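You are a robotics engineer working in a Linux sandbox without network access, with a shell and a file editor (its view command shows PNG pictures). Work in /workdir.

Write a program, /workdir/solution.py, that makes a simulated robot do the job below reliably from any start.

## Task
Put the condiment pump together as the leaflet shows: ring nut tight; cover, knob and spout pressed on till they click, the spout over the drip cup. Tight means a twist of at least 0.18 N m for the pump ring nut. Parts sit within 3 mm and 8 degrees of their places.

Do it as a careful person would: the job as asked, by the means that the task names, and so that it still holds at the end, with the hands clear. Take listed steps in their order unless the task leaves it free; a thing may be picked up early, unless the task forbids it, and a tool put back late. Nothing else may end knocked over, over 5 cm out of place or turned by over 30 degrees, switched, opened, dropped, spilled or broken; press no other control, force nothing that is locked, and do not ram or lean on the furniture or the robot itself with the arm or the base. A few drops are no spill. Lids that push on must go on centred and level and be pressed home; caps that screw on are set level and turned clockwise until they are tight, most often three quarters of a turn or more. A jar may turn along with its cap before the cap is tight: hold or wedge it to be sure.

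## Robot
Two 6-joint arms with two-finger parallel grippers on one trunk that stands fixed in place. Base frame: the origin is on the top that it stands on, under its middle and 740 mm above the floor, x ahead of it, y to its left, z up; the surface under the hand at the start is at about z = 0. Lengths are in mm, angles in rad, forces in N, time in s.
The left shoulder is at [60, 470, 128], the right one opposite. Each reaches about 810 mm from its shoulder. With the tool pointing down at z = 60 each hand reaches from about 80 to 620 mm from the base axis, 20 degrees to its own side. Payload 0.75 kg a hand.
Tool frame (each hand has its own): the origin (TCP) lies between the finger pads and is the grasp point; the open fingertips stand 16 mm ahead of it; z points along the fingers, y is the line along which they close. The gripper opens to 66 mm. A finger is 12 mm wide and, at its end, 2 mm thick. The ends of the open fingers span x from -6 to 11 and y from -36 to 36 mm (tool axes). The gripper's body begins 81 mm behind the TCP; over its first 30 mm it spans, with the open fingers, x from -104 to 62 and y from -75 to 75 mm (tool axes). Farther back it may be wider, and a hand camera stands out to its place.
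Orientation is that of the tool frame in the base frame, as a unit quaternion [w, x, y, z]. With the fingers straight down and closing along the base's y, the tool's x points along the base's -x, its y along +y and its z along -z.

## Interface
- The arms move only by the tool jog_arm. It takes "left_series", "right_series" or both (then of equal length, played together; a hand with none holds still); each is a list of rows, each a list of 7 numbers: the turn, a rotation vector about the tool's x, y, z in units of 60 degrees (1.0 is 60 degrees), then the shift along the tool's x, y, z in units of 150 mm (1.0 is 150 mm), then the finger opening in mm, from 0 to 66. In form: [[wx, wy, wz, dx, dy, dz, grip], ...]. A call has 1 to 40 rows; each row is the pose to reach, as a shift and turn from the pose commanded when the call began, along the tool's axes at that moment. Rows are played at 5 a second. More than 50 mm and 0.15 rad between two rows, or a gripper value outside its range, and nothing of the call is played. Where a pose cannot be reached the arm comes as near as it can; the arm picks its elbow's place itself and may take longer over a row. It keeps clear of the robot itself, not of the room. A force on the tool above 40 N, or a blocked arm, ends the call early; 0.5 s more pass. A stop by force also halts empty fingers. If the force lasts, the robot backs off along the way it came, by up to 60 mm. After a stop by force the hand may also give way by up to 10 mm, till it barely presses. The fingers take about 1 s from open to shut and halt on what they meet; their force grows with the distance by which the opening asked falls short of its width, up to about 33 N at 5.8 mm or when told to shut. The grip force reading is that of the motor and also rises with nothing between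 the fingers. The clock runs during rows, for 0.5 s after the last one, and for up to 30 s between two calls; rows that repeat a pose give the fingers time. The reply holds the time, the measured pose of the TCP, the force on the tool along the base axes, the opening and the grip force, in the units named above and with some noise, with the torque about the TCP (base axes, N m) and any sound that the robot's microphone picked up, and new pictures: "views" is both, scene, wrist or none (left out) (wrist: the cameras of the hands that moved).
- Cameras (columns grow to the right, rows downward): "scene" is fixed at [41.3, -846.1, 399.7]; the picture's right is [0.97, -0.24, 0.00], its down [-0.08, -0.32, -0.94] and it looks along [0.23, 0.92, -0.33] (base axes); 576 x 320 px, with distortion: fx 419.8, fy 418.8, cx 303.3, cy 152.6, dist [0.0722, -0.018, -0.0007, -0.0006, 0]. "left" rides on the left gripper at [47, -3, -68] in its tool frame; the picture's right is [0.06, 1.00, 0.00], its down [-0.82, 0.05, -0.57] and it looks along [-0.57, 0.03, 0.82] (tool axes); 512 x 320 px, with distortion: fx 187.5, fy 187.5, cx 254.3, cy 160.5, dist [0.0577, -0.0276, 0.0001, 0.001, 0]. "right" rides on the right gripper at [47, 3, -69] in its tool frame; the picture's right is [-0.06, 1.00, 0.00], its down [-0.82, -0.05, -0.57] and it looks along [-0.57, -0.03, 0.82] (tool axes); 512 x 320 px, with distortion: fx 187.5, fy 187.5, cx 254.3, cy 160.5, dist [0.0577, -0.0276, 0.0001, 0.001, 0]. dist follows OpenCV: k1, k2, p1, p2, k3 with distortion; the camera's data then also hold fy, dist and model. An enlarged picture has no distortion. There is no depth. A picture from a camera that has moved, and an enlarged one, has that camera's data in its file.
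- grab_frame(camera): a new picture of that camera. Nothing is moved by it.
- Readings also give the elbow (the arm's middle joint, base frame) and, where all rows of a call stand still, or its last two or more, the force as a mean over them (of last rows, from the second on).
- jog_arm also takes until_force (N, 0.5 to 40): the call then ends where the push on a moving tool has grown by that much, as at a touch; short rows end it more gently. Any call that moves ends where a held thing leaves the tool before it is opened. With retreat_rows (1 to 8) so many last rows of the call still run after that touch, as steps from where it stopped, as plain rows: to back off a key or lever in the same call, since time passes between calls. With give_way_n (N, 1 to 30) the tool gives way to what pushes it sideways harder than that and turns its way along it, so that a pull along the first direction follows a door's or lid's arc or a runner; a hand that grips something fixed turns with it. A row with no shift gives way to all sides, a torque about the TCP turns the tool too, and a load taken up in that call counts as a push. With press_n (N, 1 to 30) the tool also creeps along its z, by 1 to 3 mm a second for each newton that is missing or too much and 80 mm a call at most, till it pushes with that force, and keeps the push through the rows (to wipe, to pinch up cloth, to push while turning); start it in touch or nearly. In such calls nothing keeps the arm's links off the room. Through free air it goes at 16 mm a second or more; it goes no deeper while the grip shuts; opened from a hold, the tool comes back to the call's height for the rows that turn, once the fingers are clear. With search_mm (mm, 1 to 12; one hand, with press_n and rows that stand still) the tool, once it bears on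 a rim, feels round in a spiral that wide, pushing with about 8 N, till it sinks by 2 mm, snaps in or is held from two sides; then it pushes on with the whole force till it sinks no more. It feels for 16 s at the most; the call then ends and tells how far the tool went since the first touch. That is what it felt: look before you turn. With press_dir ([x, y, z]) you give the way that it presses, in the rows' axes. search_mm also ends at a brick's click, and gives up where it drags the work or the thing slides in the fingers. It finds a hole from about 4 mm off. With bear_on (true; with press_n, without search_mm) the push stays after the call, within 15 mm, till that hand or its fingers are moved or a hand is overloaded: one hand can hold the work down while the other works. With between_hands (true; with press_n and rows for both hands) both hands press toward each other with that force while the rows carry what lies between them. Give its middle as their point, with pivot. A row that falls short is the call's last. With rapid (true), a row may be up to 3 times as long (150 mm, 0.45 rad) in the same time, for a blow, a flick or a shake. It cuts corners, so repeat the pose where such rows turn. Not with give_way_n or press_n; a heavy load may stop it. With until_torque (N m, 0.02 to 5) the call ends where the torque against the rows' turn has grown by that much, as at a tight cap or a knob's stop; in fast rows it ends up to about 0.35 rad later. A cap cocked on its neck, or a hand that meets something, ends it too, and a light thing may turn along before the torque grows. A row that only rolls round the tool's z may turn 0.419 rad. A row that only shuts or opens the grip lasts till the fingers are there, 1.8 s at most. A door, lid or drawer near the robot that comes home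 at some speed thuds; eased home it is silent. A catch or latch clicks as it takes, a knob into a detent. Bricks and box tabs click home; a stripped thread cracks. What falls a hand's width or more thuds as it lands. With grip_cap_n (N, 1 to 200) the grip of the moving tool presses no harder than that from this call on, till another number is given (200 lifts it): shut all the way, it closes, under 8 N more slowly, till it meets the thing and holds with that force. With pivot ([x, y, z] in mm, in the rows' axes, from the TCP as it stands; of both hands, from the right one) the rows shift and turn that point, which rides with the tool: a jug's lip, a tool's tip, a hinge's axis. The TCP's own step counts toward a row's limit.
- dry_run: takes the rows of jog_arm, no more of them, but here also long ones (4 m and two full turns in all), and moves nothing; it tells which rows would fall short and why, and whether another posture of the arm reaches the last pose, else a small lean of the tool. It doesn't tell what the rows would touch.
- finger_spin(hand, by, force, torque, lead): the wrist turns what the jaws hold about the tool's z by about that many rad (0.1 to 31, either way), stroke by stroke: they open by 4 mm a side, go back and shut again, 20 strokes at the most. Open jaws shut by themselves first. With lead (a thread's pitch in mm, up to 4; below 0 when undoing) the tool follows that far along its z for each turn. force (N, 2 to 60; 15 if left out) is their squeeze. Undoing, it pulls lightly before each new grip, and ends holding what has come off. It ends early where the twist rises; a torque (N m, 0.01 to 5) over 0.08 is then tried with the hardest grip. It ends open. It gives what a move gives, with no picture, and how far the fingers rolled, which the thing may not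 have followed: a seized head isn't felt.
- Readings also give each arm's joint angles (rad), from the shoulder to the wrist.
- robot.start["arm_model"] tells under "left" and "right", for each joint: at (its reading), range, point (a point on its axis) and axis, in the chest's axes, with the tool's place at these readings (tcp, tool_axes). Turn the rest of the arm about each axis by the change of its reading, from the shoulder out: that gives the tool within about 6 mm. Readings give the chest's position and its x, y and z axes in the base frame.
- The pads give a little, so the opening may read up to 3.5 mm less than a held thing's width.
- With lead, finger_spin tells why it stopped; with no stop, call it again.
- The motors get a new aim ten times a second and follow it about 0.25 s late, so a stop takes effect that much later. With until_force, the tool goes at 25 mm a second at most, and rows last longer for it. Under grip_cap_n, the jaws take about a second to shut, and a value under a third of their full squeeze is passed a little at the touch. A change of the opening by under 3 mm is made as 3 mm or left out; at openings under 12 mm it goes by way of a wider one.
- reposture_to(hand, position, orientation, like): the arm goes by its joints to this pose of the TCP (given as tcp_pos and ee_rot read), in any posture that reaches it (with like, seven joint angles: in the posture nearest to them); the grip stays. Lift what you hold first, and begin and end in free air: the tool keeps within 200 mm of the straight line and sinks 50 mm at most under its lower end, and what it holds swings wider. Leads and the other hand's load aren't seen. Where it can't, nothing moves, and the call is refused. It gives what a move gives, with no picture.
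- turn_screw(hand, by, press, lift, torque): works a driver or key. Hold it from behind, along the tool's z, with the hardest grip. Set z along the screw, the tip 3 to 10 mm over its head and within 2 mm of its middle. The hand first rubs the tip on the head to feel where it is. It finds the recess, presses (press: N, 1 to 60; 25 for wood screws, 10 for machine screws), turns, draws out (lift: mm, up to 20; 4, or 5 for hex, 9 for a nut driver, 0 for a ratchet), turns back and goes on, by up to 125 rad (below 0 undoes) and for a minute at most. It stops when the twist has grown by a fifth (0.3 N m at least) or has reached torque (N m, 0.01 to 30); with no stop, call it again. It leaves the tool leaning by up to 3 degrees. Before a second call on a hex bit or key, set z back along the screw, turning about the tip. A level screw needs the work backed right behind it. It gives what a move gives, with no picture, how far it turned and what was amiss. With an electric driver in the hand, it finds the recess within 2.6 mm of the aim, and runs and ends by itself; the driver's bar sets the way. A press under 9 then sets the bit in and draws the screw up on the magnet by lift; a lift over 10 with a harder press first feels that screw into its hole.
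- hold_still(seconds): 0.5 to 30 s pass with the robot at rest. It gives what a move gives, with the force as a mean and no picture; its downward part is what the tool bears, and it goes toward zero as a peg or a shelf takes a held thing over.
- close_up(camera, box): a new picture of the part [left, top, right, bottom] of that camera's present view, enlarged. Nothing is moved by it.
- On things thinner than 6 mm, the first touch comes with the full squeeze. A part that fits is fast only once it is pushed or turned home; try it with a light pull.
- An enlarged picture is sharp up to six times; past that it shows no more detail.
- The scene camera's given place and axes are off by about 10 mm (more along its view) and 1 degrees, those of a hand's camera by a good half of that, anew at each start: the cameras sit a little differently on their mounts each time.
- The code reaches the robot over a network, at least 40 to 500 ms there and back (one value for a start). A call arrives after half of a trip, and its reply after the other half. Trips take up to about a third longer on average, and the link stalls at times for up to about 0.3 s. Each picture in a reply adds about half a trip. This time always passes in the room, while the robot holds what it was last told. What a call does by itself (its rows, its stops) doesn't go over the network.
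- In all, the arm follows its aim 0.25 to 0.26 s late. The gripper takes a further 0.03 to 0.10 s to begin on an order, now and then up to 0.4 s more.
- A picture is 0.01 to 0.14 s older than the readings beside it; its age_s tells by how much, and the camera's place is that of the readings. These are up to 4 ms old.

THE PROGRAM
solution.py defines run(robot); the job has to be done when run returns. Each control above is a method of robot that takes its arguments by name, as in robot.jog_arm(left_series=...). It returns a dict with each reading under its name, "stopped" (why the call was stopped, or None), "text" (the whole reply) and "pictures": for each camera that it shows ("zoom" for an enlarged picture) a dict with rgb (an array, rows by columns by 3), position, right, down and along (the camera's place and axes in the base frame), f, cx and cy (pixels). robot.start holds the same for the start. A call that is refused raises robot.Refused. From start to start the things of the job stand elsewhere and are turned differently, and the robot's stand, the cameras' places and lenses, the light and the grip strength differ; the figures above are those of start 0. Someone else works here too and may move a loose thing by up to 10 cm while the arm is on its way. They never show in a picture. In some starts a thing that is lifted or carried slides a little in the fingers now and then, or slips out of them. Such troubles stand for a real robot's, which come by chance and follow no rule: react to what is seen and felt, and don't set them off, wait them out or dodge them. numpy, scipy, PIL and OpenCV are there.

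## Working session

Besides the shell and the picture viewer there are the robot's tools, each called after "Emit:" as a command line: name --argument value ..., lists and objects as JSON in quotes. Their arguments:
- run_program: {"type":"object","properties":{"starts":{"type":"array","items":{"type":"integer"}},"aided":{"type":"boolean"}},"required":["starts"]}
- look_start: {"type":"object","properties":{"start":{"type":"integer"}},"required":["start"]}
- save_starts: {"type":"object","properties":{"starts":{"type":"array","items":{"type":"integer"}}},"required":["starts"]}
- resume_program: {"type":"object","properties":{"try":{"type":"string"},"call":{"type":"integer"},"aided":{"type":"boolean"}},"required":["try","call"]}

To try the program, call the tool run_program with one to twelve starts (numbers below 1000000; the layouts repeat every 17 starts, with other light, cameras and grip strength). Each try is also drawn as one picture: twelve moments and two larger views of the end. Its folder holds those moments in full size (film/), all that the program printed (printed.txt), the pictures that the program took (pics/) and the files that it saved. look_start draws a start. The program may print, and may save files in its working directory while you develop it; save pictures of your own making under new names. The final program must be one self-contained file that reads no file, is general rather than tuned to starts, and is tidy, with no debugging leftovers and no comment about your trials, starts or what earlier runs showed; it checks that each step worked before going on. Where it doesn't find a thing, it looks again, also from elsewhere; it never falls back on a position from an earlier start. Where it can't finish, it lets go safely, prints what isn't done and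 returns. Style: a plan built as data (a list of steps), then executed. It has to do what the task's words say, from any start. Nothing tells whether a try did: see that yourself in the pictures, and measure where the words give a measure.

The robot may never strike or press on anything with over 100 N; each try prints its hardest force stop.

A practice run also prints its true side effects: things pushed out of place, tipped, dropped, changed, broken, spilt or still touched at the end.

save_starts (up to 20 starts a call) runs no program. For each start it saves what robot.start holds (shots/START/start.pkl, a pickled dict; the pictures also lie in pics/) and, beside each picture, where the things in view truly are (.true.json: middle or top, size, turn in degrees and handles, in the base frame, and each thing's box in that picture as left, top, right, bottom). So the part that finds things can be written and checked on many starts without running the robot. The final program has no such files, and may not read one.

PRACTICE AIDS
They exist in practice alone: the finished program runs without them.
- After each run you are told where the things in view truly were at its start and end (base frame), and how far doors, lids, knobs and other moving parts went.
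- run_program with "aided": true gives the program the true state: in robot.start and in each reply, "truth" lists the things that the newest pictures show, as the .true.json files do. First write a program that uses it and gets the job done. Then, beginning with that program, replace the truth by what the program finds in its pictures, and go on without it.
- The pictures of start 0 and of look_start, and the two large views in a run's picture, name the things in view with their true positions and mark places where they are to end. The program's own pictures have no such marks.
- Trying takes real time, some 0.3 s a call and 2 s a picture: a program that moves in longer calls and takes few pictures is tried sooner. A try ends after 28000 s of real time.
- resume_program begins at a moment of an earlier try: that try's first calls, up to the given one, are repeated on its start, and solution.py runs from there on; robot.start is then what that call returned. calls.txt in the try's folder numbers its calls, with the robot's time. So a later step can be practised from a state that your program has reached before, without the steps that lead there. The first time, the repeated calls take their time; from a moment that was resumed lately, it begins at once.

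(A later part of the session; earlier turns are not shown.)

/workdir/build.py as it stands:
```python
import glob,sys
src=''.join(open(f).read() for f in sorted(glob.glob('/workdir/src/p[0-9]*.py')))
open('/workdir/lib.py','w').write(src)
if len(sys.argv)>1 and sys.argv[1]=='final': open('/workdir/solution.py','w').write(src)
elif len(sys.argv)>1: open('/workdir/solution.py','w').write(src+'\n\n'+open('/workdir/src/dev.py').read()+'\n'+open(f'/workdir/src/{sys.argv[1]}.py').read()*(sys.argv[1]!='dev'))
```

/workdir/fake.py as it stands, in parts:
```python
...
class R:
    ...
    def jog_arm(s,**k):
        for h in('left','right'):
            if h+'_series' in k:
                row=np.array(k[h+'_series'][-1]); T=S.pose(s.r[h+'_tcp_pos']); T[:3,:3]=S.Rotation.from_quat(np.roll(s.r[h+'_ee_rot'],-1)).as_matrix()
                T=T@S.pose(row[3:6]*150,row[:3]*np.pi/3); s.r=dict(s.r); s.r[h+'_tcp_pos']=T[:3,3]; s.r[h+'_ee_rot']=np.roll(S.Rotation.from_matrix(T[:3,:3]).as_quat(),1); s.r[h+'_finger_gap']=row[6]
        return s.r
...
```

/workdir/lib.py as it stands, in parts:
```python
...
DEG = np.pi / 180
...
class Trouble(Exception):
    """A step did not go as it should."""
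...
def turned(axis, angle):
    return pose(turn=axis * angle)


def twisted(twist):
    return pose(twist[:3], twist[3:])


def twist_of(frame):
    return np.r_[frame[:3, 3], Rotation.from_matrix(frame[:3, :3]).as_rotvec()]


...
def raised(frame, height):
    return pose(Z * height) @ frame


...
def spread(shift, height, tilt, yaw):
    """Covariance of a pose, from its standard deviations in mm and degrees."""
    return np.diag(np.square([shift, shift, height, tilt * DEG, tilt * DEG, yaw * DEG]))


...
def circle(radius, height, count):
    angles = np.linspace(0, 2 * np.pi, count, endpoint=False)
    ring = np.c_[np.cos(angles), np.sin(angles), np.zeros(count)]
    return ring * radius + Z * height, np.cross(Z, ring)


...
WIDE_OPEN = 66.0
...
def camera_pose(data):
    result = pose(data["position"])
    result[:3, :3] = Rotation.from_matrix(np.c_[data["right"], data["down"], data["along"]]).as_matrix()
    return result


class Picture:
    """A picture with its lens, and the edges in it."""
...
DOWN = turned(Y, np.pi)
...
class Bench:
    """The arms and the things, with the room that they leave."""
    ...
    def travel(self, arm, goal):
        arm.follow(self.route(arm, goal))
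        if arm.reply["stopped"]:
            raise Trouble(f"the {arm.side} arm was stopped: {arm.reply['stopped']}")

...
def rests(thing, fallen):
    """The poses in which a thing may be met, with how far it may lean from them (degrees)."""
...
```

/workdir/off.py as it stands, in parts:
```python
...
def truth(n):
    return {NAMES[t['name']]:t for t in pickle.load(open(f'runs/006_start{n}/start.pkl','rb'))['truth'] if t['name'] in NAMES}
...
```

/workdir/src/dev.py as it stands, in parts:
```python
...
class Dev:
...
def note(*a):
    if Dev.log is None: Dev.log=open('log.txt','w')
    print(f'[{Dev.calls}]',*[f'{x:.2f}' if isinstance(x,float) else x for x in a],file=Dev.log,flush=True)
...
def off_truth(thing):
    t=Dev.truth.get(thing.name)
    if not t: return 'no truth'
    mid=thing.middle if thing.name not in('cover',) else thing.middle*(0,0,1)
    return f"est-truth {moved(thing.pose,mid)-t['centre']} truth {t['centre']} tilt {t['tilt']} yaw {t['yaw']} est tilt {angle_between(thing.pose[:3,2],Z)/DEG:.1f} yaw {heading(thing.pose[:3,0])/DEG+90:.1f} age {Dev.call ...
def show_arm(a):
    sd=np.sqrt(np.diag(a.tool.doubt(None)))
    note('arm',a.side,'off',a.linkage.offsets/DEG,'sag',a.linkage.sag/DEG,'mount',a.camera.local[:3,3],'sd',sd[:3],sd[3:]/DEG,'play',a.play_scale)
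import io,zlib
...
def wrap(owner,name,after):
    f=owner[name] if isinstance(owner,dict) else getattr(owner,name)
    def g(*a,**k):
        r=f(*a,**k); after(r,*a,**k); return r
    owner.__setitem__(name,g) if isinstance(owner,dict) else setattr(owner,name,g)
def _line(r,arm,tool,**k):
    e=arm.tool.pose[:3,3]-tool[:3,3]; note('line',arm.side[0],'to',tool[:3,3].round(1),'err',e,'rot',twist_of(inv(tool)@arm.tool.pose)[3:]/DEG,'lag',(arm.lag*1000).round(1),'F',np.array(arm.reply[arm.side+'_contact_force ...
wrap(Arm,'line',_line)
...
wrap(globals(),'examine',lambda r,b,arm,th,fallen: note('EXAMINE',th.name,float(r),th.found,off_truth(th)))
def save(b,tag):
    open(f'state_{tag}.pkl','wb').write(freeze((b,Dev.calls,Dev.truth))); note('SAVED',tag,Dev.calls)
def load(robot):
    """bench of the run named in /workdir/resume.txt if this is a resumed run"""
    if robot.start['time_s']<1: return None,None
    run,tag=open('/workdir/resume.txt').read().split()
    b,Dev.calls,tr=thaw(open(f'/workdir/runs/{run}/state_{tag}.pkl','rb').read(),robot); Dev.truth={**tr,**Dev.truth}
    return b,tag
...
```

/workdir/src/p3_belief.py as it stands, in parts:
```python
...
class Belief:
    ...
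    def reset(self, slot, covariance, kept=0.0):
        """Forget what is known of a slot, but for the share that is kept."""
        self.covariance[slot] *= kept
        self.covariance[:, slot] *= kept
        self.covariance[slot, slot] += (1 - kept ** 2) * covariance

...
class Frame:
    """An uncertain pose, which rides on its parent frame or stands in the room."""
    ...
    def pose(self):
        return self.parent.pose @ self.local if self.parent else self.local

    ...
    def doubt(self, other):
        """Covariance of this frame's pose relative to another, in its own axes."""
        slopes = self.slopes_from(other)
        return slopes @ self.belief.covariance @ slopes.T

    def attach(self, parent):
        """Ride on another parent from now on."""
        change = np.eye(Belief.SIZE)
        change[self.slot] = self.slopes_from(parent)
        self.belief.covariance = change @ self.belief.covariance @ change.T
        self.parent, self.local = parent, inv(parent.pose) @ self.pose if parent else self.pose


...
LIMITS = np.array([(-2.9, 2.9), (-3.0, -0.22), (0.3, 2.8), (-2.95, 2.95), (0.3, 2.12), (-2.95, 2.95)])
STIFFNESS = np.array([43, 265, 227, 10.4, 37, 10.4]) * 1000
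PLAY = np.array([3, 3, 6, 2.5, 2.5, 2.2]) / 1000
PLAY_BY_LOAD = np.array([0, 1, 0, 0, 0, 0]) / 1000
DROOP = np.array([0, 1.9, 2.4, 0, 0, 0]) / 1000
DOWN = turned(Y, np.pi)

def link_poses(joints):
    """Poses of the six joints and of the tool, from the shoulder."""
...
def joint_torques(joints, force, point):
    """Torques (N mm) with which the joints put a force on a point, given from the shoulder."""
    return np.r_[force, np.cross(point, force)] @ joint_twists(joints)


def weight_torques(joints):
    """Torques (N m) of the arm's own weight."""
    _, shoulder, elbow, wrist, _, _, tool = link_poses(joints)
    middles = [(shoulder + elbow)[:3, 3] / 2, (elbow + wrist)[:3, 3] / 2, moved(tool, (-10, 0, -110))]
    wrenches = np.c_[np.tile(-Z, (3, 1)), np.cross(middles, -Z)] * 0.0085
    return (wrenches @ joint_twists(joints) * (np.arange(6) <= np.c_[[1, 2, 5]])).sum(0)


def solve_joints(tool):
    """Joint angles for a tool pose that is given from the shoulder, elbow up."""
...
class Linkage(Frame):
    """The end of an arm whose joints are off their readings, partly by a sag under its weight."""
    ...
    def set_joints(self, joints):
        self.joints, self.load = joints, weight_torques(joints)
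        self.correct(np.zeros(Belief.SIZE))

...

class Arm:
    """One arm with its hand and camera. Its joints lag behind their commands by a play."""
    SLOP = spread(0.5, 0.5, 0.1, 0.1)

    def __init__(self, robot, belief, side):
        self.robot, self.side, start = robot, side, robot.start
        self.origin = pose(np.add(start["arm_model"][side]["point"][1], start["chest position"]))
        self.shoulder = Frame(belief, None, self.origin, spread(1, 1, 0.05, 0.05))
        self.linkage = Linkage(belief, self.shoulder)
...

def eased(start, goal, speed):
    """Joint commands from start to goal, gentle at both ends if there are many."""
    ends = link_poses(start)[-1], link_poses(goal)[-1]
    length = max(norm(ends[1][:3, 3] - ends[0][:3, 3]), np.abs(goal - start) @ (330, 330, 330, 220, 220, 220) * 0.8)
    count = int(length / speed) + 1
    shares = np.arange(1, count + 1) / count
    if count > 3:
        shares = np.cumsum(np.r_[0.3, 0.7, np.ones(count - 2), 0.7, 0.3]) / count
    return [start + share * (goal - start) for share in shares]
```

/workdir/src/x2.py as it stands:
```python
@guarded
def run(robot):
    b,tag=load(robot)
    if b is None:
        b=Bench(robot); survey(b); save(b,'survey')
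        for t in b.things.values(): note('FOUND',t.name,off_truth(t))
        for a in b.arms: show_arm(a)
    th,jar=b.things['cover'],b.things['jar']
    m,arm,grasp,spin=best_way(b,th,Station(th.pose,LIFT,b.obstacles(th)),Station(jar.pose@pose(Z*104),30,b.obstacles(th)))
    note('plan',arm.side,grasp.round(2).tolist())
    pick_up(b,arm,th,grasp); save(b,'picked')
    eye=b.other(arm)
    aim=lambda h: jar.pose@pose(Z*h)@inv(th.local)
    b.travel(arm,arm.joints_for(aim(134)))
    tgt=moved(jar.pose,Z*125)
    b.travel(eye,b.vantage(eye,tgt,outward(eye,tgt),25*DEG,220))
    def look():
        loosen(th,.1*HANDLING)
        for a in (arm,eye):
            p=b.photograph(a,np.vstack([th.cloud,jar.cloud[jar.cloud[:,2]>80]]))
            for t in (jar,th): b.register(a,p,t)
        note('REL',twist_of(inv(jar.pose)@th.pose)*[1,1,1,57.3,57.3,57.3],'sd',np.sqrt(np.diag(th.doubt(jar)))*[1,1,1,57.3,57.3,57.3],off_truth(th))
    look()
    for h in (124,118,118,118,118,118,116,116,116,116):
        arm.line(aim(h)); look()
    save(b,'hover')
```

Emit:
resume_program --try "014_start0" --call 206

```text
start 0: the program ran to its end; ended at 592 s after 95 calls; force stops 0; side effects: pump cover is still touched; picture: runs/017_start0/film.png
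truly, at the start (base frame, mm): pump jar middle [285.0, 31.0, 56.0], turned -115.0 degrees; pump barrel middle [390.0, 241.0, 62.0], turned -124.0 degrees; pump spring middle [372.0, 428.0, 32.0], turned 150.0 degrees; pump plunger middle [382.0, -220.0, 49.0], turned 90.0 degrees; portion collar middle [315.0, -286.0, 12.0], turned 153.0 degrees; drip cup middle [414.0, -305.0, 19.0], turned 70.0 degrees; pump cover middle [249.0, 284.0, 20.0], turned -107.0 degrees; pump ring nut middle [204.0, -225.0, 17.0], turned 57.0 degrees; pump knob middle [237.0, -356.0, 18.0], turned -2.0 degrees; pump spout middle [344.0, -369.0, 30.0], turned -110.0 degrees; condiment pump leaflet middle [597.0, 10.0, 133.0], turned -90.0 degrees; green drying tray middle [327.0, -295.0, 8.0], turned -90.0 degrees; blue drying tray middle [327.0, 315.0, 15.0], turned -90.0 degrees
truly, at the end (base frame, mm): pump jar middle [285.0, 31.0, 56.0], turned -115.0 degrees; pump barrel middle [390.0, 241.0, 62.0], turned -124.0 degrees; valve ball middle [146.0, 372.0, 7.0], turned 72.0 degrees; pump spring middle [372.0, 428.0, 32.0], turned 150.0 degrees; pump plunger middle [382.0, -220.0, 49.0], turned 90.0 degrees; portion collar middle [315.0, -286.0, 12.0], turned 153.0 degrees; drip cup middle [414.0, -305.0, 19.0], turned 70.0 degrees; pump cover middle [315.0, 16.0, 166.0], turned -115.0 degrees; pump ring nut middle [204.0, -225.0, 17.0], turned 57.0 degrees; pump knob middle [237.0, -356.0, 18.0], turned -2.0 degrees; pump spout middle [344.0, -369.0, 30.0], turned -110.0 degrees; condiment pump leaflet middle [597.0, 10.0, 133.0], turned -90.0 degrees; green drying tray middle [327.0, -295.0, 8.0], turned -90.0 degrees; blue drying tray middle [327.0, 315.0, 15.0], turned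 -90.0 degrees
end 301 105
```

```bash
cd /workdir && cat runs/017_start0/log.txt | cut -c7-330
```

```text
line l to [311.5  19.4 176.3] err [-1.43 -0.64 -2.42] rot [0.33 0.1  0.31] lag [ -2.  -12.7  -4.2  -2.4   1.2   2.7] F [ 1.3 -1.4 -6.2] gap 37.40
ramp .15/call
  Fy [-1.2 -1.1 -1.3 -0.8 -0.9 -5.4 -5.4 -4.5 -4.6  1.5  1.2  1.4  1.3 -6.4 -2.8 -2.   2.6  2.2 -0.6 -1.3]
  Fz [-2.  -2.1 -1.8 -2.  -1.   0.9  0.7  0.5  0.1 -3.1 -3.6 -3.1 -2.8  0.4 -1.5 -1.7 -4.2 -3.4 -2.4 -2.1]
  z  [ 0.   0.1  0.1  0.2  0.2  0.2  0.1  0.  -0.1 -0.1  0.1  0.2  0.3  0.3  0.2  0.3  0.4  0.5  0.7  0.7]
alt .3
  Fy [-1.3 -1.4 -1.3 -1.3 -1.3 -0.8 -0.8  3.  -3.6 -4.  -3.4  2.9]
  Fz [-1.8 -1.8 -2.1 -1.9 -2.2 -2.2 -1.7 -4.4 -0.4 -0.2 -0.3 -4.1]
  z  [0.8 0.8 0.8 0.9 0.9 0.9 1.  1.1 1.1 1.  1.  1.1]
alt .5
  Fy [ 2.6  3.2  0.9  0.8  0.7 -2.6  1.6  1.3  1.3  1.1 -1.2 -1.2]
  Fz [-3.9 -3.7 -2.3 -2.6 -2.4 -0.6 -2.6 -2.6 -2.6 -2.9 -1.1 -0.7]
  z  [1.2 1.3 1.4 1.4 1.5 1.5 1.5 1.5 1.6 1.6 1.6 1.6]
alt 1.5 in rows of .1
  Fy [ 0.2  1.3 -5.2  4.3 -2.5 -6.8 -3.3  2.7 -2.2  1.4  3.2  5. ]
  Fz [-1.6 -3.9  0.9 -4.8 -0.2  0.9  0.4 -3.8  0.1 -3.  -2.8 -4.9]
  z  [1.4 1.4 1.1 1.2 1.2 0.8 0.9 1.  1.1 1.1 1.1 1.3]
there and back 1.5
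  Fy [-0.1 -1.7 -2.6 -6.8 -3.2  2.   2.3  4.2 -0.8  3.4  1.9  2. ]
  Fz [-2.  -1.6 -0.6  0.8 -0.9 -3.2 -3.2 -4.7 -1.7 -4.1 -2.8 -3.2]
  z  [1.4 1.5 1.4 1.3 1.2 1.2 1.2 1.3 1.4 1.4 1.5 1.6]
roll 1 mrad
  Fy [ 2.2  1.7  1.4  1.2 -1.2 -1.5 -1.6 -1.3  2.4  2.1  1.9  1.7]
  Fz [-2.8 -2.9 -2.9 -2.6 -1.6 -1.6 -1.4 -1.6 -3.2 -3.  -2.9 -2.7]
  z  [1.7 1.7 1.8 1.8 1.8 1.8 1.8 1.8 1.8 1.8 1.9 1.9]
roll 10 mrad
  Fy [-5.8 -4.5  0.9  0.7 -5.4 -1.3 -0.6 -4.3  5.  -4.8 -0.9 -0.6]
  Fz [ 0.6  0.3 -3.5 -2.5  0.5 -1.  -1.8 -0.3 -5.1  0.9 -2.4 -2.6]
  z  [1.6 1.5 1.3 1.4 1.4 1.3 1.3 1.2 1.  0.7 0.7 0.8]
```

```bash
cd /workdir
python3 - <<'E'
p='/workdir/src/p3_belief.py'; s=open(p).read()
i=s.index('class Arm:'); j=s.index('def eased(')
new='''class Friction:
    """How far each joint's command leads its reading: by a bias, and by a play while it moves."""

    def __init__(self):
        self.estimates = np.tile([0.0, 1.0], (6, 1))
        self.covariances = np.tile(np.diag([0.005, 0.25]) ** 2, (6, 1, 1))

    @staticmethod
    def slopes(joints, sides):
        return np.c_[np.ones(6), sides * (PLAY + PLAY_BY_LOAD * weight_torques(joints))]

    def lead(self, joints, sides=0):
        """The leads at a posture; sides tells which way each joint moves, if at all."""
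        return (self.slopes(joints, sides) * self.estimates).sum(1)

    def learn(self, joints, sides, lead, travel):
        self.covariances += np.diag([3e-4 + 0.01 * travel, 0.01]) ** 2
        slopes = self.slopes(joints, sides)
        shared = np.einsum("jab,jb->ja", self.covariances, slopes)
        gain = shared / ((slopes * shared).sum(1) + SCATTER ** 2)[:, None] * (sides != 0)[:, None]
        self.estimates += gain * np.clip(lead - self.lead(joints, sides), -0.02, 0.02)[:, None]
        self.covariances -= gain[:, :, None] * shared[:, None]


class Arm:
    """One arm with its hand and camera."""
    SLOP = spread(0.5, 0.5, 0.1, 0.1)

    def __init__(self, robot, belief, side):
        self.robot, self.side, start = robot, side, robot.start
        self.origin = pose(np.add(start["arm_model"][side]["point"][1], start["chest position"]))
        self.shoulder = Frame(belief, None, self.origin, spread(1, 1, 0.05, 0.05))
        self.linkage = Linkage(belief, self.shoulder)
        self.tool = Frame(belief, self.linkage, covariance=self.SLOP)
        mount = inv(self.reading(start)) @ camera_pose(start["pictures"][side])
        self.camera = Frame(belief, self.tool, mount, spread(4.5, 4.5, 0.5, 0.5))
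        self.lens = Picture(start["pictures"][side])
        self.friction = Friction()
        self.held, self.opening = None, WIDE_OPEN
        self.read(start)
        self.commanded = self.joints

    @property
    def joints(self):
        return self.linkage.joints

    def reading(self, reply):
        result = pose(reply[self.side + "_tcp_pos"])
        result[:3, :3] = Rotation.from_quat(np.roll(reply[self.side + "_ee_rot"], -1)).as_matrix()
        return result

    def read(self, reply):
        joints = solve_joints(inv(self.origin) @ self.reading(reply))
        kept = 0.97 * np.exp(-norm(joints - self.joints) / 0.5)
        self.linkage.set_joints(joints)
        self.tool.local = twisted(kept * twist_of(self.tool.local))
        self.tool.belief.reset(self.tool.slot, self.SLOP, kept)
        self.gap = reply[self.side + "_finger_gap"]
        self.reply = reply

    def joints_for(self, tool):
        """The readings at which the tool truly has this pose, or None where it is out of reach."""
        joints = solve_joints(inv(self.shoulder.pose) @ tool @ inv(self.tool.local))
        if (joints < LIMITS[:, 0] - 0.1).any() or (joints > LIMITS[:, 1] + 0.1).any() or joints[2] < 0.2:
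            return None
        joints = joints - self.linkage.offsets
        joints = joints - self.linkage.sag * weight_torques(joints)
        return joints if ((joints > LIMITS[:, 0]) & (joints < LIMITS[:, 1])).all() else None

    def tool_at(self, joints):
        true_joints = joints + self.linkage.offsets + self.linkage.sag * weight_torques(joints)
        return self.shoulder.pose @ link_poses(true_joints)[-1] @ self.tool.local

    def command(self, commands, **options):
        """Play joint commands, one to a row; gives what the robot told of it."""
        poses = [link_poses(joints - DROOP * weight_torques(joints))[-1] for joints in [self.commanded, *commands]]
        text, self.commanded = "", commands[-1]
        for first in range(0, len(commands), 22):
            twists = [twist_of(inv(poses[first]) @ later) for later in poses[first + 1:first + 23]]
            rows = [[*(twist[3:] / (60 * DEG)).tolist(), *(twist[:3] / 150).tolist(), self.opening] for twist in twists]
            self.read(self.robot.jog_arm(**{self.side + "_series": rows}, **options))
            text += self.reply["text"]
            if self.reply["stopped"]:
                self.commanded = self.joints + self.friction.lead(self.joints)
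                break
        return text

    def follow(self, path, speed=30, free=True):
        """Lead the joints through the postures of a path, at so many mm a row.

        Each joint's play is taken up before it is to move, and let out at the end so that it rests.
        """
        commands, sides, start = [self.commanded], np.zeros(6), self.joints
        for here, goal in zip([start, *path], path):
            sides = np.where(np.abs(goal - here) > 6e-4, np.sign(goal - here), sides)
            if here is start:
                commands += eased(commands[-1], here + self.friction.lead(here, 0.8 * sides), 20)
            commands += eased(commands[-1], goal + self.friction.lead(goal, sides), speed)
        text = self.command(commands[1:] + commands[-1:] * 2 + [path[-1] + self.friction.lead(path[-1])])
        if free and not self.reply["stopped"]:
            self.friction.learn(self.joints, sides, commands[-1] - self.joints, norm(self.joints - start))
        return text

    def line(self, tool, speed=10, free=True):
        """Move the tool straight to a pose."""
        start = self.tool.pose
        twist = twist_of(inv(start) @ tool)
        count = int(norm(twist[:3]) / 20 + norm(twist[3:]) / 0.15) + 1
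        path = [self.joints_for(start @ twisted(twist * (i + 1) / count)) for i in range(count)]
        if path[-1] is None:
            raise Trouble(f"the {self.side} hand can't reach its aim")
        return self.follow([joints for joints in path if joints is not None], speed, free)

    def push(self, force, point):
        """Bear on what the hand touches with a force at a point, both in the room's axes."""
        torques = joint_torques(self.joints, force, point - self.origin[:3, 3])
        goal = self.joints + torques / STIFFNESS + self.friction.lead(self.joints, np.clip(torques / 500, -1, 1))
        return self.command(eased(self.commanded, goal, 6) + [goal] * 2)

    def relax(self):
        self.push(0 * Z, 0 * Z)

    def grip(self, opening, **options):
        self.opening = float(np.clip(opening, 0, WIDE_OPEN))
        self.command([self.commanded] * 3, **options)


'''
s=s[:i]+new+s[j:]
s=s.replace("DOWN = turned(Y, np.pi)","SCATTER = np.array([1.8, 2, 3, 2.5, 3, 2.5]) / 1000\nDOWN = turned(Y, np.pi)")
open(p,'w').write(s)
p='/workdir/src/dev.py'; s=open(p).read()
s=s.replace("'play',a.play_scale","'bias',a.friction.estimates[:,0]*1000,'play',a.friction.estimates[:,1]")
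s=s.replace("def _line(r,arm,tool,**k):","def _line(r,arm,tool,*a,**k):").replace("'lag',(arm.lag*1000).round(1),","")
s=s.replace("def save(b,tag):","""wrap(Arm,'push',lambda r,arm,f,p: note('push',arm.side[0],np.round(f,1),'tcp',arm.tool.pose[:3,3],'F',np.array(arm.reply[arm.side+'_mean force']),'T',np.array(arm.reply[arm.side+'_wrist_torque']),'lag',((arm.commanded-arm.joints)*1000).round(0)))
def save(b,tag):""")
open(p,'w').write(s)
p='/workdir/src/x2.py'; s=open(p).read()
s=s.replace("    save(b,'hover')\n","""    save(b,'hover'); show_arm(arm)
    for h in (110,106,104):
        arm.line(aim(h),4,False); look()
    for f in (4,8,12,16,20,24,28):
        t=arm.push(-Z*f,th.centre); look()
        if 'click' in t: note(t); break
    arm.relax(); look()
    arm.grip(50); th.attach(jar); arm.held=None; arm.line(raised(arm.tool.pose,50)); look(); save(b,'cover')
""").replace(",'sd',np.sqrt(np.diag(th.doubt(jar)))*[1,1,1,57.3,57.3,57.3],off_truth(th))",",Dev.truth['cover']['foot_top_z'],Dev.truth['cover']['tilt'])")
open(p,'w').write(s)
E
python3 build.py x2
```

```text
(no output)
```

Emit:
run_program --starts '[0,6]' --aided true

```text
start 0: the program ran to its end; ended at 350 s after 159 calls; force stops 1, the hardest at 47 N; side effects: pump cover is still touched; picture: runs/018_start0/film.png
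truly, at the start (base frame, mm): pump jar middle [285.0, 31.0, 56.0], turned -115.0 degrees; pump barrel middle [390.0, 241.0, 62.0], turned -124.0 degrees; pump spring middle [372.0, 428.0, 32.0], turned 150.0 degrees; pump plunger middle [382.0, -220.0, 49.0], turned 90.0 degrees; portion collar middle [315.0, -286.0, 12.0], turned 153.0 degrees; drip cup middle [414.0, -305.0, 19.0], turned 70.0 degrees; pump cover middle [249.0, 284.0, 20.0], turned -107.0 degrees; pump ring nut middle [204.0, -225.0, 17.0], turned 57.0 degrees; pump knob middle [237.0, -356.0, 18.0], turned -2.0 degrees; pump spout middle [344.0, -369.0, 30.0], turned -110.0 degrees; condiment pump leaflet middle [597.0, 10.0, 133.0], turned -90.0 degrees; green drying tray middle [327.0, -295.0, 8.0], turned -90.0 degrees; blue drying tray middle [327.0, 315.0, 15.0], turned -90.0 degrees
truly, at the end (base frame, mm): pump jar middle [285.0, 31.0, 56.0], turned -115.0 degrees; pump barrel middle [392.0, 237.0, 62.0], turned -124.0 degrees; valve ball middle [146.0, 372.0, 7.0], turned 72.0 degrees; pump spring middle [373.0, 424.0, 32.0], turned 151.0 degrees; pump plunger middle [382.0, -220.0, 49.0], turned 90.0 degrees; portion collar middle [315.0, -286.0, 12.0], turned 153.0 degrees; drip cup middle [414.0, -305.0, 19.0], turned 70.0 degrees; pump cover middle [251.0, 279.0, 20.0], turned -106.0 degrees; pump ring nut middle [204.0, -225.0, 17.0], turned 57.0 degrees; pump knob middle [237.0, -356.0, 18.0], turned -2.0 degrees; pump spout middle [344.0, -369.0, 30.0], turned -110.0 degrees; blue drying tray middle [329.0, 311.0, 15.0], turned -90.0 degrees; green drying tray middle [327.0, -295.0, 8.0], turned -90.0 degrees; condiment pump leaflet middle [597.0, 10.0, 133.0], turned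 -90.0 degrees
EXC Trouble('the cover has moved')
end 159 162

start 6: the program ran to its end; ended at 361 s after 223 calls; force stops 0; side effects: none; picture: runs/018_start6/film.png
truly, at the start (base frame, mm): pump jar middle [339.0, 11.0, 56.0], turned -58.0 degrees; pump barrel middle [352.0, 331.0, 62.0], turned 121.0 degrees; valve ball middle [267.0, 443.0, 11.0], turned 54.0 degrees; pump spring middle [353.0, 278.0, 32.0], turned -39.0 degrees; pump plunger middle [382.0, -220.0, 49.0], turned 90.0 degrees; portion collar middle [312.0, -220.0, 12.0], turned 90.0 degrees; drip cup middle [309.0, -278.0, 19.0], turned 44.0 degrees; pump cover middle [223.0, 270.0, 20.0], turned 118.0 degrees; pump ring nut middle [237.0, -220.0, 17.0], turned -90.0 degrees; pump knob middle [74.0, -274.0, 14.0], turned 50.0 degrees; pump spout middle [344.0, -369.0, 30.0], turned -110.0 degrees; green drying tray middle [327.0, -295.0, 8.0], turned -90.0 degrees; condiment pump leaflet middle [597.0, 10.0, 133.0], turned -90.0 degrees; blue drying tray middle [327.0, 315.0, 15.0], turned -90.0 degrees
truly, at the end (base frame, mm): pump jar middle [339.0, 11.0, 56.0], turned -58.0 degrees; pump barrel middle [352.0, 331.0, 62.0], turned 121.0 degrees; valve ball middle [267.0, 443.0, 11.0], turned 54.0 degrees; pump spring middle [353.0, 278.0, 32.0], turned -39.0 degrees; pump plunger middle [382.0, -220.0, 49.0], turned 90.0 degrees; portion collar middle [312.0, -220.0, 12.0], turned 90.0 degrees; drip cup middle [309.0, -278.0, 19.0], turned 44.0 degrees; pump cover middle [369.0, 29.0, 120.0], turned -58.0 degrees; pump ring nut middle [237.0, -220.0, 17.0], turned -90.0 degrees; pump knob middle [74.0, -274.0, 14.0], turned 50.0 degrees; pump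 spout middle [344.0, -369.0, 30.0], turned -110.0 degrees; condiment pump leaflet middle [597.0, 10.0, 133.0], turned -90.0 degrees; green drying tray middle [327.0, -295.0, 8.0], turned -90.0 degrees; blue drying tray middle [327.0, 315.0, 15.0], turned -90.0 degrees
end 223 198
```

```bash
cd /workdir && cat > lg.sh <<'E'
#!/bin/bash
# lg.sh RUN FROM [cols]: log without match lines from a pattern on
sed -n "/$2/,\$p" /workdir/runs/$1/log.txt | grep -v "  match" | sed 's/  */ /g; s/\[ /[/g' | cut -c1-${3:-170}
E
chmod +x lg.sh; ./lg.sh 018_start0 plan | sed 's/ F \[.*gap.*//' 
```

```text
[144] plan left [[0.85, -0.5, -0.15, -0.63], [-0.49, -0.87, 0.09, 0.36], [-0.17, 0.0, -0.98, 34.28], [0.0, 0.0, 0.0, 1.0]]
[145] grip l 47.80 -> 47.80 0.00
[147] travel l [250. 308. 92.] q [-0.69 -1.7 2.18 -0.04 0.92 0.25] err [107. 1. -5. -21. 56. 206.]
[149] line l to [240.5 284.5 92.3] err [9.57 21.09 -0.88] rot [0.35 1.73 5.7 ]
[152] line l to [240.6 284.8 59.5] err [8.24 21.37 4.63] rot [0.05 0.78 6.63]
[155] line l to [240.5 284.8 59.5] err [8.64 14.97 4.48] rot [0.36 0.35 7.23]
[158] STOPPED jog_arm stopped in row 4 (left hand): the force on the tool passed its limit at 47 N (the readings are from after the stop); the commanded pose is now the m
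[158] line l to [240.4 284.9 37.5] err [14.08 19.06 15.38] rot [-0.12 -0.83 9.58]
[159] Traceback (most recent call last):
 File "solution.py", line 1409, in run
 try: f(Spy(robot))
 ~^^^^^^^^^^^^
 File "solution.py", line 1449, in run
 pick_up(b,arm,th,grasp); save(b,'picked')
 ~~~~~~~^^^^^^^^^^^^^^^^
 File "solution.py", line 1325, in pick_up
 raise Trouble(f"the {thing.name} has moved")
soldev.Trouble: the cover has moved
```

```bash
cd /workdir && grep -E "travel l|STOPPED" runs/018_start0/log.txt | sed 's/  */ /g' | cut -c1-400; echo; ./lg.sh 018_start6 plan | sed 's/ F \[.*gap.*//'
```

```text
[2] travel l [237. 306. 289.] q [-0.75 -1.74 1.54 0. 1.78 -0.74] err [-4. 8. -8. 0. 5. 0.]
[6] travel l [257. 256. 225.] q [-0.88 -1.61 1.64 0.07 1.51 -1.41] err [ 2. -5. 7. 0. -5. -1.]
[12] travel l [278. 389. 196.] q [-0.25 -1.88 1.96 -0.15 1.33 0.82] err [-2. -0. 1. 6. -2. -4.]
[18] travel l [248. 253. 187.] q [-0.89 -1.57 1.72 0.04 1.43 -2.28] err [-1. -5. 0. -4. 2. 0.]
[24] travel l [215. 311. 190.] q [-1.09 -1.97 2.07 0.33 1.26 -1.14] err [ 3. 6. -4. -5. 2. -2.]
[30] travel l [332. 366. 209.] q [-0.36 -1.59 1.67 -0.02 1.45 1.58] err [ 0. 0. -1. 3. 2. 1.]
[67] travel l [279. 82. 224.] q [-1.05 -1.22 1.2 -0.02 1.34 0.02] err [ 2. 2. -2. -3. -1. 3.]
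[71] travel l [281. 161. 222.] q [-0.78 -1.5 1.59 -0.36 1.16 0.96] err [-1. -0. 3. 7. -5. -6.]
[74] travel l [185. 112. 217.] q [-1.34 -1.48 1.57 0.21 1.17 -0.61] err [ 112. -0. -2. -121. 6. 318.]
[77] travel l [373. 253. 186.] q [-0.6 -1.39 1.54 -0.01 1.23 0.21] err [ 12. 185. -212. 12. 85. 189.]
[82] travel l [385. 399. 194.] q [-0.23 -1.57 1.71 0.02 1.21 0.11] err [ -66. 256. -256. 35. 28. 96.]
[87] travel l [241. 435. 196.] q [-0.16 -2.09 2.09 -0.04 1.34 0.28] err [ 140. 298. -147. -29. -131. 284.]
[92] travel l [362. 256. 189.] q [-0.61 -1.43 1.58 -0.02 1.22 0.16] err [ 5. 143. -171. 3. 73. 138.]
[96] travel l [373. 402. 192.] q [-0.23 -1.62 1.77 0.01 1.17 0.06] err [ -65. 202. -192. 32. -5. 47.]
[99] travel l [230. 440. 184.] q [-0.12 -2.13 2.15 -0.06 1.33 0.27] err [ 179. 256. -89. -43. -145. 278.]
[103] travel l [228. 314. 182.] q [-0.68 -1.88 2.01 -0.09 1.26 0.33] err [217. 69. -42. -68. 42. 318.]
[106] travel l [133. 318. 180.] q [-0.96 -2.11 2.15 -0.15 1.37 0.53] err [ 426. -65. 45. -134. 107. 524.]
[111] travel l [139. 448. 179.] q [ 0.18 -2.3 2.23 -0.2 1.7 1.31] err [2336. 378. -43. -373. -131. 2332.]
[118] travel l [280. 355. 285.] q [-0.55 -1.71 1.53 0.07 1.73 0.11] err [ 1. 101. -82. 91. -5. 98.]
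[147] travel l [250. 308. 92.] q [-0.69 -1.7 2.18 -0.04 0.92 0.25] err [107. 1. -5. -21. 56. 206.]
[158] STOPPED jog_arm stopped in row 4 (left hand): the force on the tool passed its limit at 47 N (the readings are from after the stop); the commanded pose is now the measured one

[127] plan left [[-0.7, -0.71, 0.12, 0.51], [-0.7, 0.71, 0.12, 0.51], [-0.17, 0.0, -0.98, 34.28], [0.0, 0.0, 0.0, 1.0]]
[128] grip l 47.80 -> 48.00 0.10
[130] travel l [223. 272. 90.] q [-0.99 -1.52 2.02 0.16 1.18 -2.31] err [2. -6. 9. -4. -7. 3.]
[131] line l to [224.3 270.5 91.2] err [-0.85 -0.65 -0.33] rot [0.1 0.12 0.21]
[133] line l to [223.9 271. 58.7] err [0.64 0.26 0.57] rot [-0.01 -0.04 -0.1 ]
[135] line l to [223.8 270.9 58.7] err [0.92 -0.96 0.19] rot [0.03 0.11 -0.12]
[137] line l to [223.9 270.9 36.7] err [0.44 0.46 1.2 ] rot [-0.14 -0.24 0.27]
[139] line l to [224. 270.9 36.8] err [-1.47 0.56 -1.5 ] rot [-0.12 -0.22 -0.12]
[141] line l to [224. 270.8 36.8] err [0.38 -1.96 0.39] rot [-0.07 -0.03 0.09]
[143] line l to [224. 270.8 36.8] err [0.53 -1.22 0.03] rot [0.11 0.1 -0.01]
[145] grip l 0.00 -> 36.20 33.30
[147] line l to [224.4 269.3 48.7] err [-0.16 0.32 -1.5 ] rot [-0.23 -0.26 -0.03]
[148] line l to [224.2 269.7 65.2] err [-0.87 0.97 -0.97] rot [-0.12 -0.2 0.17]
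[149] line l to [223.4 270.6 89.2] err [-0.78 1.05 -1.85] rot [-0.13 -0.18 0.1 ]
[150] SAVED picked 150
[153] travel l [370. 30. 164.] q [-0.92 -0.77 0.71 -0.11 1.53 0.9 ] err [-1. 6. 11. 6. -5. -3.]
[154] travel r [294. -95. 218.] q [1.02 -1.53 1.78 -0.02 0.54 0.05] err [-1. -0. 8. -2. 2. 3.]
[156] REL [-1.5 -1.31 128.09 -0.89 0.35 -0.14] [127.0, 162.0] 1
[157] line l to [370.1 29. 160. ] err [-0.22 -0.29 0.81] rot [0.07 0.01 0.16]
[159] REL [0.44 0.3 123.54 -0.06 -0. -0.15] [124.0, 156.0] 0
[160] line l to [370. 29.1 154.1] err [0.81 -0.24 -2.17] rot [0.12 -0.22 0.1 ]
[162] REL [-0.27 0.58 114.71 0.03 -0.18 -0.1 ] [115.0, 147.0] 0
[163] line l to [370.2 29. 154.2] err [-0.17 0.39 -2.85] rot [0.21 -0.08 0. ]
[165] REL [0.04 -0.84 115.82 -0.14 -0.23 -0.06] [116.0, 149.0] 0
[166] line l to [370.2 29. 153.9] err [-0.8 -0.9 0.64] rot [-0.2 0. 0.13]
[168] REL [1.09 1.09 118.2 0.28 0.13 -0.08] [118.0, 151.0] 0
[169] line l to [370.1 29.1 154.1] err [0.96 1.42 1.06] rot [0.06 0.01 -0.06]
[171] REL [-1.62 -0.77 119.19 -0.07 0.02 0.1 ] [120.0, 152.0] 0
[172] line l to [370.1 29.1 154. ] err [-0.93 0.18 3.03] rot [0.03 0.07 -0.09]
[174] REL [0.56 -0.83 121.39 -0.14 -0.02 0.11] [122.0, 154.0] 0
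[175] line l to [370.1 29. 151.9] err [-0.47 -0.04 0.55] rot [0.1 0.07 -0.05]
[177] REL [0.48 -0.47 116.32 -0.09 -0.02 0.05] [117.0, 149.0] 0
[178] line l to [370.2 29. 152. ] err [-0.32 0.12 1.45] rot [-0.02 -0.03 -0.05]
[180] REL [0.23 -0.15 117.86 0.05 0.02 0.06] [119.0, 151.0] 0
[181] line l to [370.2 29. 151.9] err [-0.6 -0.27 0.59] rot [0.01 -0.1 -0.15]
[183] REL [0.86 0.02 116.17 0.07 -0.12 0.08] [117.0, 149.0] 0
[184] line l to [370.1 29. 152. ] err [1.32 -0.68 1.44] rot [-0.05 -0.21 0.09]
[186] REL [-0.74 1.28 117.26 0.2 -0.11 -0.06] [118.0, 150.0] 0
[186] SAVED hover 186
[186] arm left off [0.45 0.15 0.33 -1.09 0.05 -0.74] sag [0. -0.05 -0.12 -0.4 -0.07 0. ] mount [52.51 -3.05 -69.25] sd [0.85 0.96 0.44] [0.11 0.11 0.28] bias [-0.13 -7.86
[187] line l to [370.2 29. 146. ] err [1.89 -0.16 0.74] rot [-0.37 -0.02 -0.09]
[189] REL [-1.35 1.36 110.67 0.28 0.21 0.19] [111.0, 144.0] 0
[190] line l to [370.2 28.9 142. ] err [-0.43 -0.77 1.24] rot [-0.19 -0.07 0.01]
[192] REL [0.57 0.61 106.94 0.19 0.13 0.05] [108.0, 140.0] 0
[193] line l to [370.2 29. 140. ] err [0.1 -0.25 0.71] rot [-0.06 -0.07 0.06]
[195] REL [0.12 0.22 104.46 0.07 0.03 0.05] [105.0, 138.0] 0
[196] push l [-0. -0. -4.] tcp [370.34 28.85 140.31] F [-1.11 1.51 6.33] T [-0.15 0.25 -0.02] lag [0. 17. 2. 5. 5. 2.]
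[198] REL [0. 0.17 104.19 0.07 0.12 0.18] [105.0, 137.0] 0
[199] push l [-0. -0. -8.] tcp [370.27 28.84 140.15] F [-4.11 5.09 8.86] T [-0.26 0.31 0. ] lag [1. 25. 8. 14. 7. 3.]
[201] REL [-0.04 0.16 104.08 0.11 0.16 0.22] [105.0, 137.0] 0
[202] push l [-0. -0. -12.] tcp [370.06 29.1 139.9 ] F [-1.25 0.64 14.95] T [-0.34 0.21 0.07] lag [4. 32. 16. 14. 7. 2.]
[204] REL [-0.18 -0.12 103.86 0.17 0.3 0.09] [105.0, 137.0] 0
[205] SOUND ['heard: snap']
[205] push l [-0. -0. -16.] tcp [369.72 29.35 138.41] F [2.51 -5.29 18.1 ] T [-0.15 0.32 -0.03] lag [6. 41. 17. 13. 14. 2.]
[207] REL [0.05 -0.34 102.82 0.01 0.14 0.03] [104.0, 136.0] 0
[208] push l [-0. -0. -20.] tcp [369.66 29.23 138.24] F [0.57 -2.75 20.66] T [-0.31 0.18 0.05] lag [5. 49. 26. 18. 16. 5.]
[210] REL [0.12 -0.3 102.83 0.03 0.05 0.1 ] [104.0, 136.0] 0
[211] push l [-0. -0. -24.] tcp [369.76 30.11 133.59] F [7.24 -11.03 29.34] T [0.23 0.91 -0.03] lag [4. 51. 29. 17. 17. 6.]
[213] REL [-0.88 -1.47 98.25 -0.65 0.78 0.21] [104.0, 136.0] 0
[214] push l [-0. -0. -28.] tcp [369.76 30.14 133.52] F [5.39 -8.02 34.57] T [0.39 1.45 -0.14] lag [3. 64. 40. 20. 16. 5.]
[216] REL [-1.15 -1.6 98.19 -0.83 1.22 0.32] [104.0, 136.0] 0
[217] push l [0. 0. 0.] tcp [369.57 30.45 133.96] F [-6.22 8.87 -9.37] T [-0.03 0.04 0.04] lag [1. -4. -14. -4. 4. 3.]
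[219] REL [-1.22 -1.91 98.63 -0.75 1.33 0.49] [104.0, 136.0] 0
[220] grip l 50.00 -> 50.40 0.10
[221] line l to [370.4 29.8 186.6] err [0.45 -0.93 4.54] rot [-0.15 -0.29 0.05]
[223] REL [0.04 -0.53 102.65 -0.05 0.02 0.34] [104.0, 136.0] 0
[223] SAVED cover 223
```

```bash
cd /workdir && sed -n 72,76p runs/018_start0/calls.txt; grep -n "^\[7[34]\]" runs/018_start0/log.txt | cut -c1-200
cat > src/x3.py <<'E'
def run(robot):
    print(robot.start['text'][:700])
E
python3 build.py x3
```

```text
72 137.6 s close_up
73 142.8 s jog_arm
74 143.7 s jog_arm
75 144.0 s close_up
76 149.3 s jog_arm
94:[74] travel l [185. 112. 217.] q [-1.34 -1.48  1.57  0.21  1.17 -0.61] err [ 112.   -0.   -2. -121.    6.  318.]
```

Emit:
resume_program --try "018_start0" --call 74

```text
start 0: the program ran to its end; ended at 144 s after 0 calls; force stops 0; side effects: none; picture: runs/019_start0/film.png
truly, at the start (base frame, mm): pump jar middle [285.0, 31.0, 56.0], turned -115.0 degrees; pump barrel middle [390.0, 241.0, 62.0], turned -124.0 degrees; pump spring middle [372.0, 428.0, 32.0], turned 150.0 degrees; pump plunger middle [382.0, -220.0, 49.0], turned 90.0 degrees; portion collar middle [315.0, -286.0, 12.0], turned 153.0 degrees; drip cup middle [414.0, -305.0, 19.0], turned 70.0 degrees; pump cover middle [249.0, 284.0, 20.0], turned -107.0 degrees; pump ring nut middle [204.0, -225.0, 17.0], turned 57.0 degrees; pump knob middle [237.0, -356.0, 18.0], turned -2.0 degrees; pump spout middle [344.0, -369.0, 30.0], turned -110.0 degrees; condiment pump leaflet middle [597.0, 10.0, 133.0], turned -90.0 degrees; green drying tray middle [327.0, -295.0, 8.0], turned -90.0 degrees; blue drying tray middle [327.0, 315.0, 15.0], turned -90.0 degrees
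truly, at the end (base frame, mm): pump jar middle [285.0, 31.0, 56.0], turned -115.0 degrees; pump barrel middle [390.0, 241.0, 62.0], turned -124.0 degrees; pump spring middle [372.0, 428.0, 32.0], turned 150.0 degrees; pump plunger middle [382.0, -220.0, 49.0], turned 90.0 degrees; portion collar middle [315.0, -286.0, 12.0], turned 153.0 degrees; drip cup middle [414.0, -305.0, 19.0], turned 70.0 degrees; pump cover middle [249.0, 284.0, 20.0], turned -107.0 degrees; pump ring nut middle [204.0, -225.0, 17.0], turned 57.0 degrees; pump knob middle [237.0, -356.0, 18.0], turned -2.0 degrees; pump spout middle [344.0, -369.0, 30.0], turned -110.0 degrees; green drying tray middle [327.0, -295.0, 8.0], turned -90.0 degrees; blue drying tray middle [327.0, 315.0, 15.0], turned -90.0 degrees; condiment pump leaflet middle [597.0, 10.0, 133.0], turned -90.0 degrees
time_s: 143.7
left_tcp_pos: [186.1, 102.3, 220.0]
left_ee_rot: [0.17, 0.376, 0.908, -0.069]
left_contact_force: [-0.2, 3.1, -2.2]
left_wrist_torque: [-0.1, 0.09, -0.02]
left_finger_gap: 65.8
left_gripper_force: 0.1
left_joint angles: [1.339, -0.108, 0.0, 1.766, -0.208, 1.173, 0.602]
left_elbow: [66.0, 444.1, 432.9]
left hand out of reach, approached as far as the arm can: row 1 (row 1: the arm would meet the robot's body; short by 7.0 mm and 0.052 rad)
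right_tcp_pos: [353.8, -360.8, 210.6]
right_ee_rot: [0.023, 0.803, -0.595, 0.003]
right_contact_force: [-0.6, -0.2, -0.3]
right_wrist_torque: [-0.03, -0.03, -0.01]
right_finger_gap: 66.0
right_gripper_force: 0.1
right_joint angles: [0.375, -0.
```

```bash
cd /workdir && cat > src/x3.py <<'E'
@guarded
def run(robot):
    b=Bench(robot); rng=np.random.default_rng(0); out=[]
    def rows(arm,tools):
        return [[*(t[3:]/(60*DEG)).tolist(),*(t[:3]/150).tolist(),66] for t in [twist_of(inv(arm.tool.pose)@T) for T in tools]]
    for arm in b.arms:
        s=np.sign(arm.origin[1,3]); n=0
        while n<450:
            p=np.array([rng.uniform(40,300),s*rng.uniform(20,420),rng.choice([10,60,120,220,300])])
            if rng.random()<.6: p[1]=s*rng.uniform(20,240)
            T=pose(p,Z*rng.uniform(-np.pi,np.pi))@DOWN@turned(Y,-rng.uniform(0,45)*DEG); q=arm.joints_for(T)
            if q is None or abs(q[5])>2: continue
            r=robot.dry_run(**{arm.side+'_series':rows(arm,[T])}); n+=1
            out.append((arm.side,q,T,r['text']))
    pickle.dump(out,open('probe.pkl','wb')); note(list(r.keys()))
E
python3 build.py x3
```

```text
(no output)
```

Emit:
run_program --starts '[3]' --aided true

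```text
start 3: the program ran to its end; ended at 129 s after 900 calls; force stops 0; side effects: none; picture: runs/020_start3/film.png
truly, at the start (base frame, mm): pump jar middle [360.0, -45.0, 56.0], turned -94.0 degrees; pump barrel middle [320.0, 426.0, 62.0], turned -69.0 degrees; pump spring middle [448.0, 299.0, 32.0], turned 1.0 degrees; pump plunger middle [382.0, -220.0, 49.0], turned 90.0 degrees; portion collar middle [441.0, -329.0, 12.0], turned -97.0 degrees; drip cup middle [447.0, -249.0, 19.0], turned -143.0 degrees; pump cover middle [272.0, 265.0, 20.0], turned -55.0 degrees; pump ring nut middle [201.0, -201.0, 17.0], turned -54.0 degrees; pump knob middle [76.0, -294.0, 14.0], turned 113.0 degrees; pump spout middle [344.0, -369.0, 30.0], turned -110.0 degrees; green drying tray middle [327.0, -295.0, 8.0], turned -90.0 degrees; blue drying tray middle [327.0, 315.0, 15.0], turned -90.0 degrees
truly, at the end (base frame, mm): pump jar middle [360.0, -45.0, 56.0], turned -94.0 degrees; pump barrel middle [320.0, 426.0, 62.0], turned -69.0 degrees; pump spring middle [448.0, 299.0, 32.0], turned 1.0 degrees; pump plunger middle [382.0, -220.0, 49.0], turned 90.0 degrees; portion collar middle [441.0, -329.0, 12.0], turned -97.0 degrees; drip cup middle [447.0, -249.0, 19.0], turned -143.0 degrees; pump cover middle [272.0, 265.0, 20.0], turned -55.0 degrees; pump ring nut middle [201.0, -201.0, 17.0], turned -54.0 degrees; pump knob middle [76.0, -294.0, 14.0], turned 113.0 degrees; pump spout middle [344.0, -369.0, 30.0], turned -110.0 degrees; green drying tray middle [327.0, -295.0, 8.0], turned -90.0 degrees; blue drying tray middle [327.0, 315.0, 15.0], turned -90.0 degrees
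end 900 103
```

```bash
cd /workdir && tail -5 runs/020_start3/log.txt | cut -c1-300; python3 - <<'E'
import pickle,re,collections
P=pickle.load(open('runs/020_start3/probe.pkl','rb'))
C=collections.Counter(re.sub(r'-?[\d.]+','#',t) for *_,t in P)
for k,v in C.most_common(8): print(v,k[:420])
E
```

```text
[900] ['stopped', 'text', 'every row is in reach', 'truth', 'pictures']
545 every row is in reach
128 right hand would fall short: row # (row #: the arm would meet the robot's body; short by # mm and # rad; no clear posture reaches the last pose from here; it does with the tool turned by [#, #, #] rad about the base axes)
127 left hand would fall short: row # (row #: the arm would meet the robot's body; short by # mm and # rad; no clear posture reaches the last pose from here; it does with the tool turned by [#, #, #] rad about the base axes)
43 left hand would fall short: row # (row #: the arm would meet the robot's body; short by # mm and # rad; no clear posture reaches the last pose from here)
36 right hand would fall short: row # (row #: the arm would meet the robot's body; short by # mm and # rad; no clear posture reaches the last pose from here)
8 left hand would fall short: row # (row #: joint # at its end (# is at the shoulder); short by # mm and # rad; no clear posture reaches the last pose from here; it does with the tool turned by [#, #, #] rad about the base axes)
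6 right hand would fall short: row # (row #: joint # at its end (# is at the shoulder); short by # mm and # rad; no clear posture reaches the last pose from here; it does with the tool turned by [#, #, #] rad about the base axes)
4 left hand would fall short: row # (row #: joint # at its end (# is at the shoulder); short by # mm and # rad; another posture of the arm reaches the last pose)
```

```bash
cd /workdir && cat > t8.py <<'E'
from on import *
from scipy.optimize import minimize,differential_evolution
P=[p for p in pickle.load(open('runs/020_start3/probe.pkl','rb')) if 'joint' not in p[3]]
bad=np.array(['body' in p[3] for p in P]); T=np.array([p[2] for p in P]); s=np.array([1 if p[0]=='left' else -1 for p in P]); q=np.array([p[1] for p in P])
im=np.full((900,1500,3),255,np.uint8)
for k,zs in enumerate(((10,),(60,),(120,),(220,),(300,))):
    for t,b_,sg in zip(T,bad,s):
        if abs(t[2,3]-zs[0])<1:
            u=lambda p:(int(k*300+p[0]*.95),int(450-p[1])); a=t[:3,3]; w=a-t[:3,2]*130
            col=(0,0,255) if b_ else (0,160,0); cv2.line(im,u(a),u(a+(w-a)*.3),col,1); cv2.circle(im,u(a),3,col,-1)
    cv2.line(im,(k*300,0),(k*300,900),(0,0,0)); cv2.putText(im,f'z{zs[0]}',(k*300+5,450),0,.6,(0,0,0))
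cv2.imwrite('v/a.png',im)
import re
for p in P[:400]:
    if 'body' in p[3] and p[2][0,3]>250: print(p[2][:3,3].round(),p[1],re.findall(r'short by [^;]*',p[3]))
E
rm -f v/a.png; python3 t8.py | head -14
```

```text
[259.  58. 220.] [-1.38 -1.19  1.29  0.64  1.34 -1.44] ['short by 28.0 mm and 0.035 rad']
```

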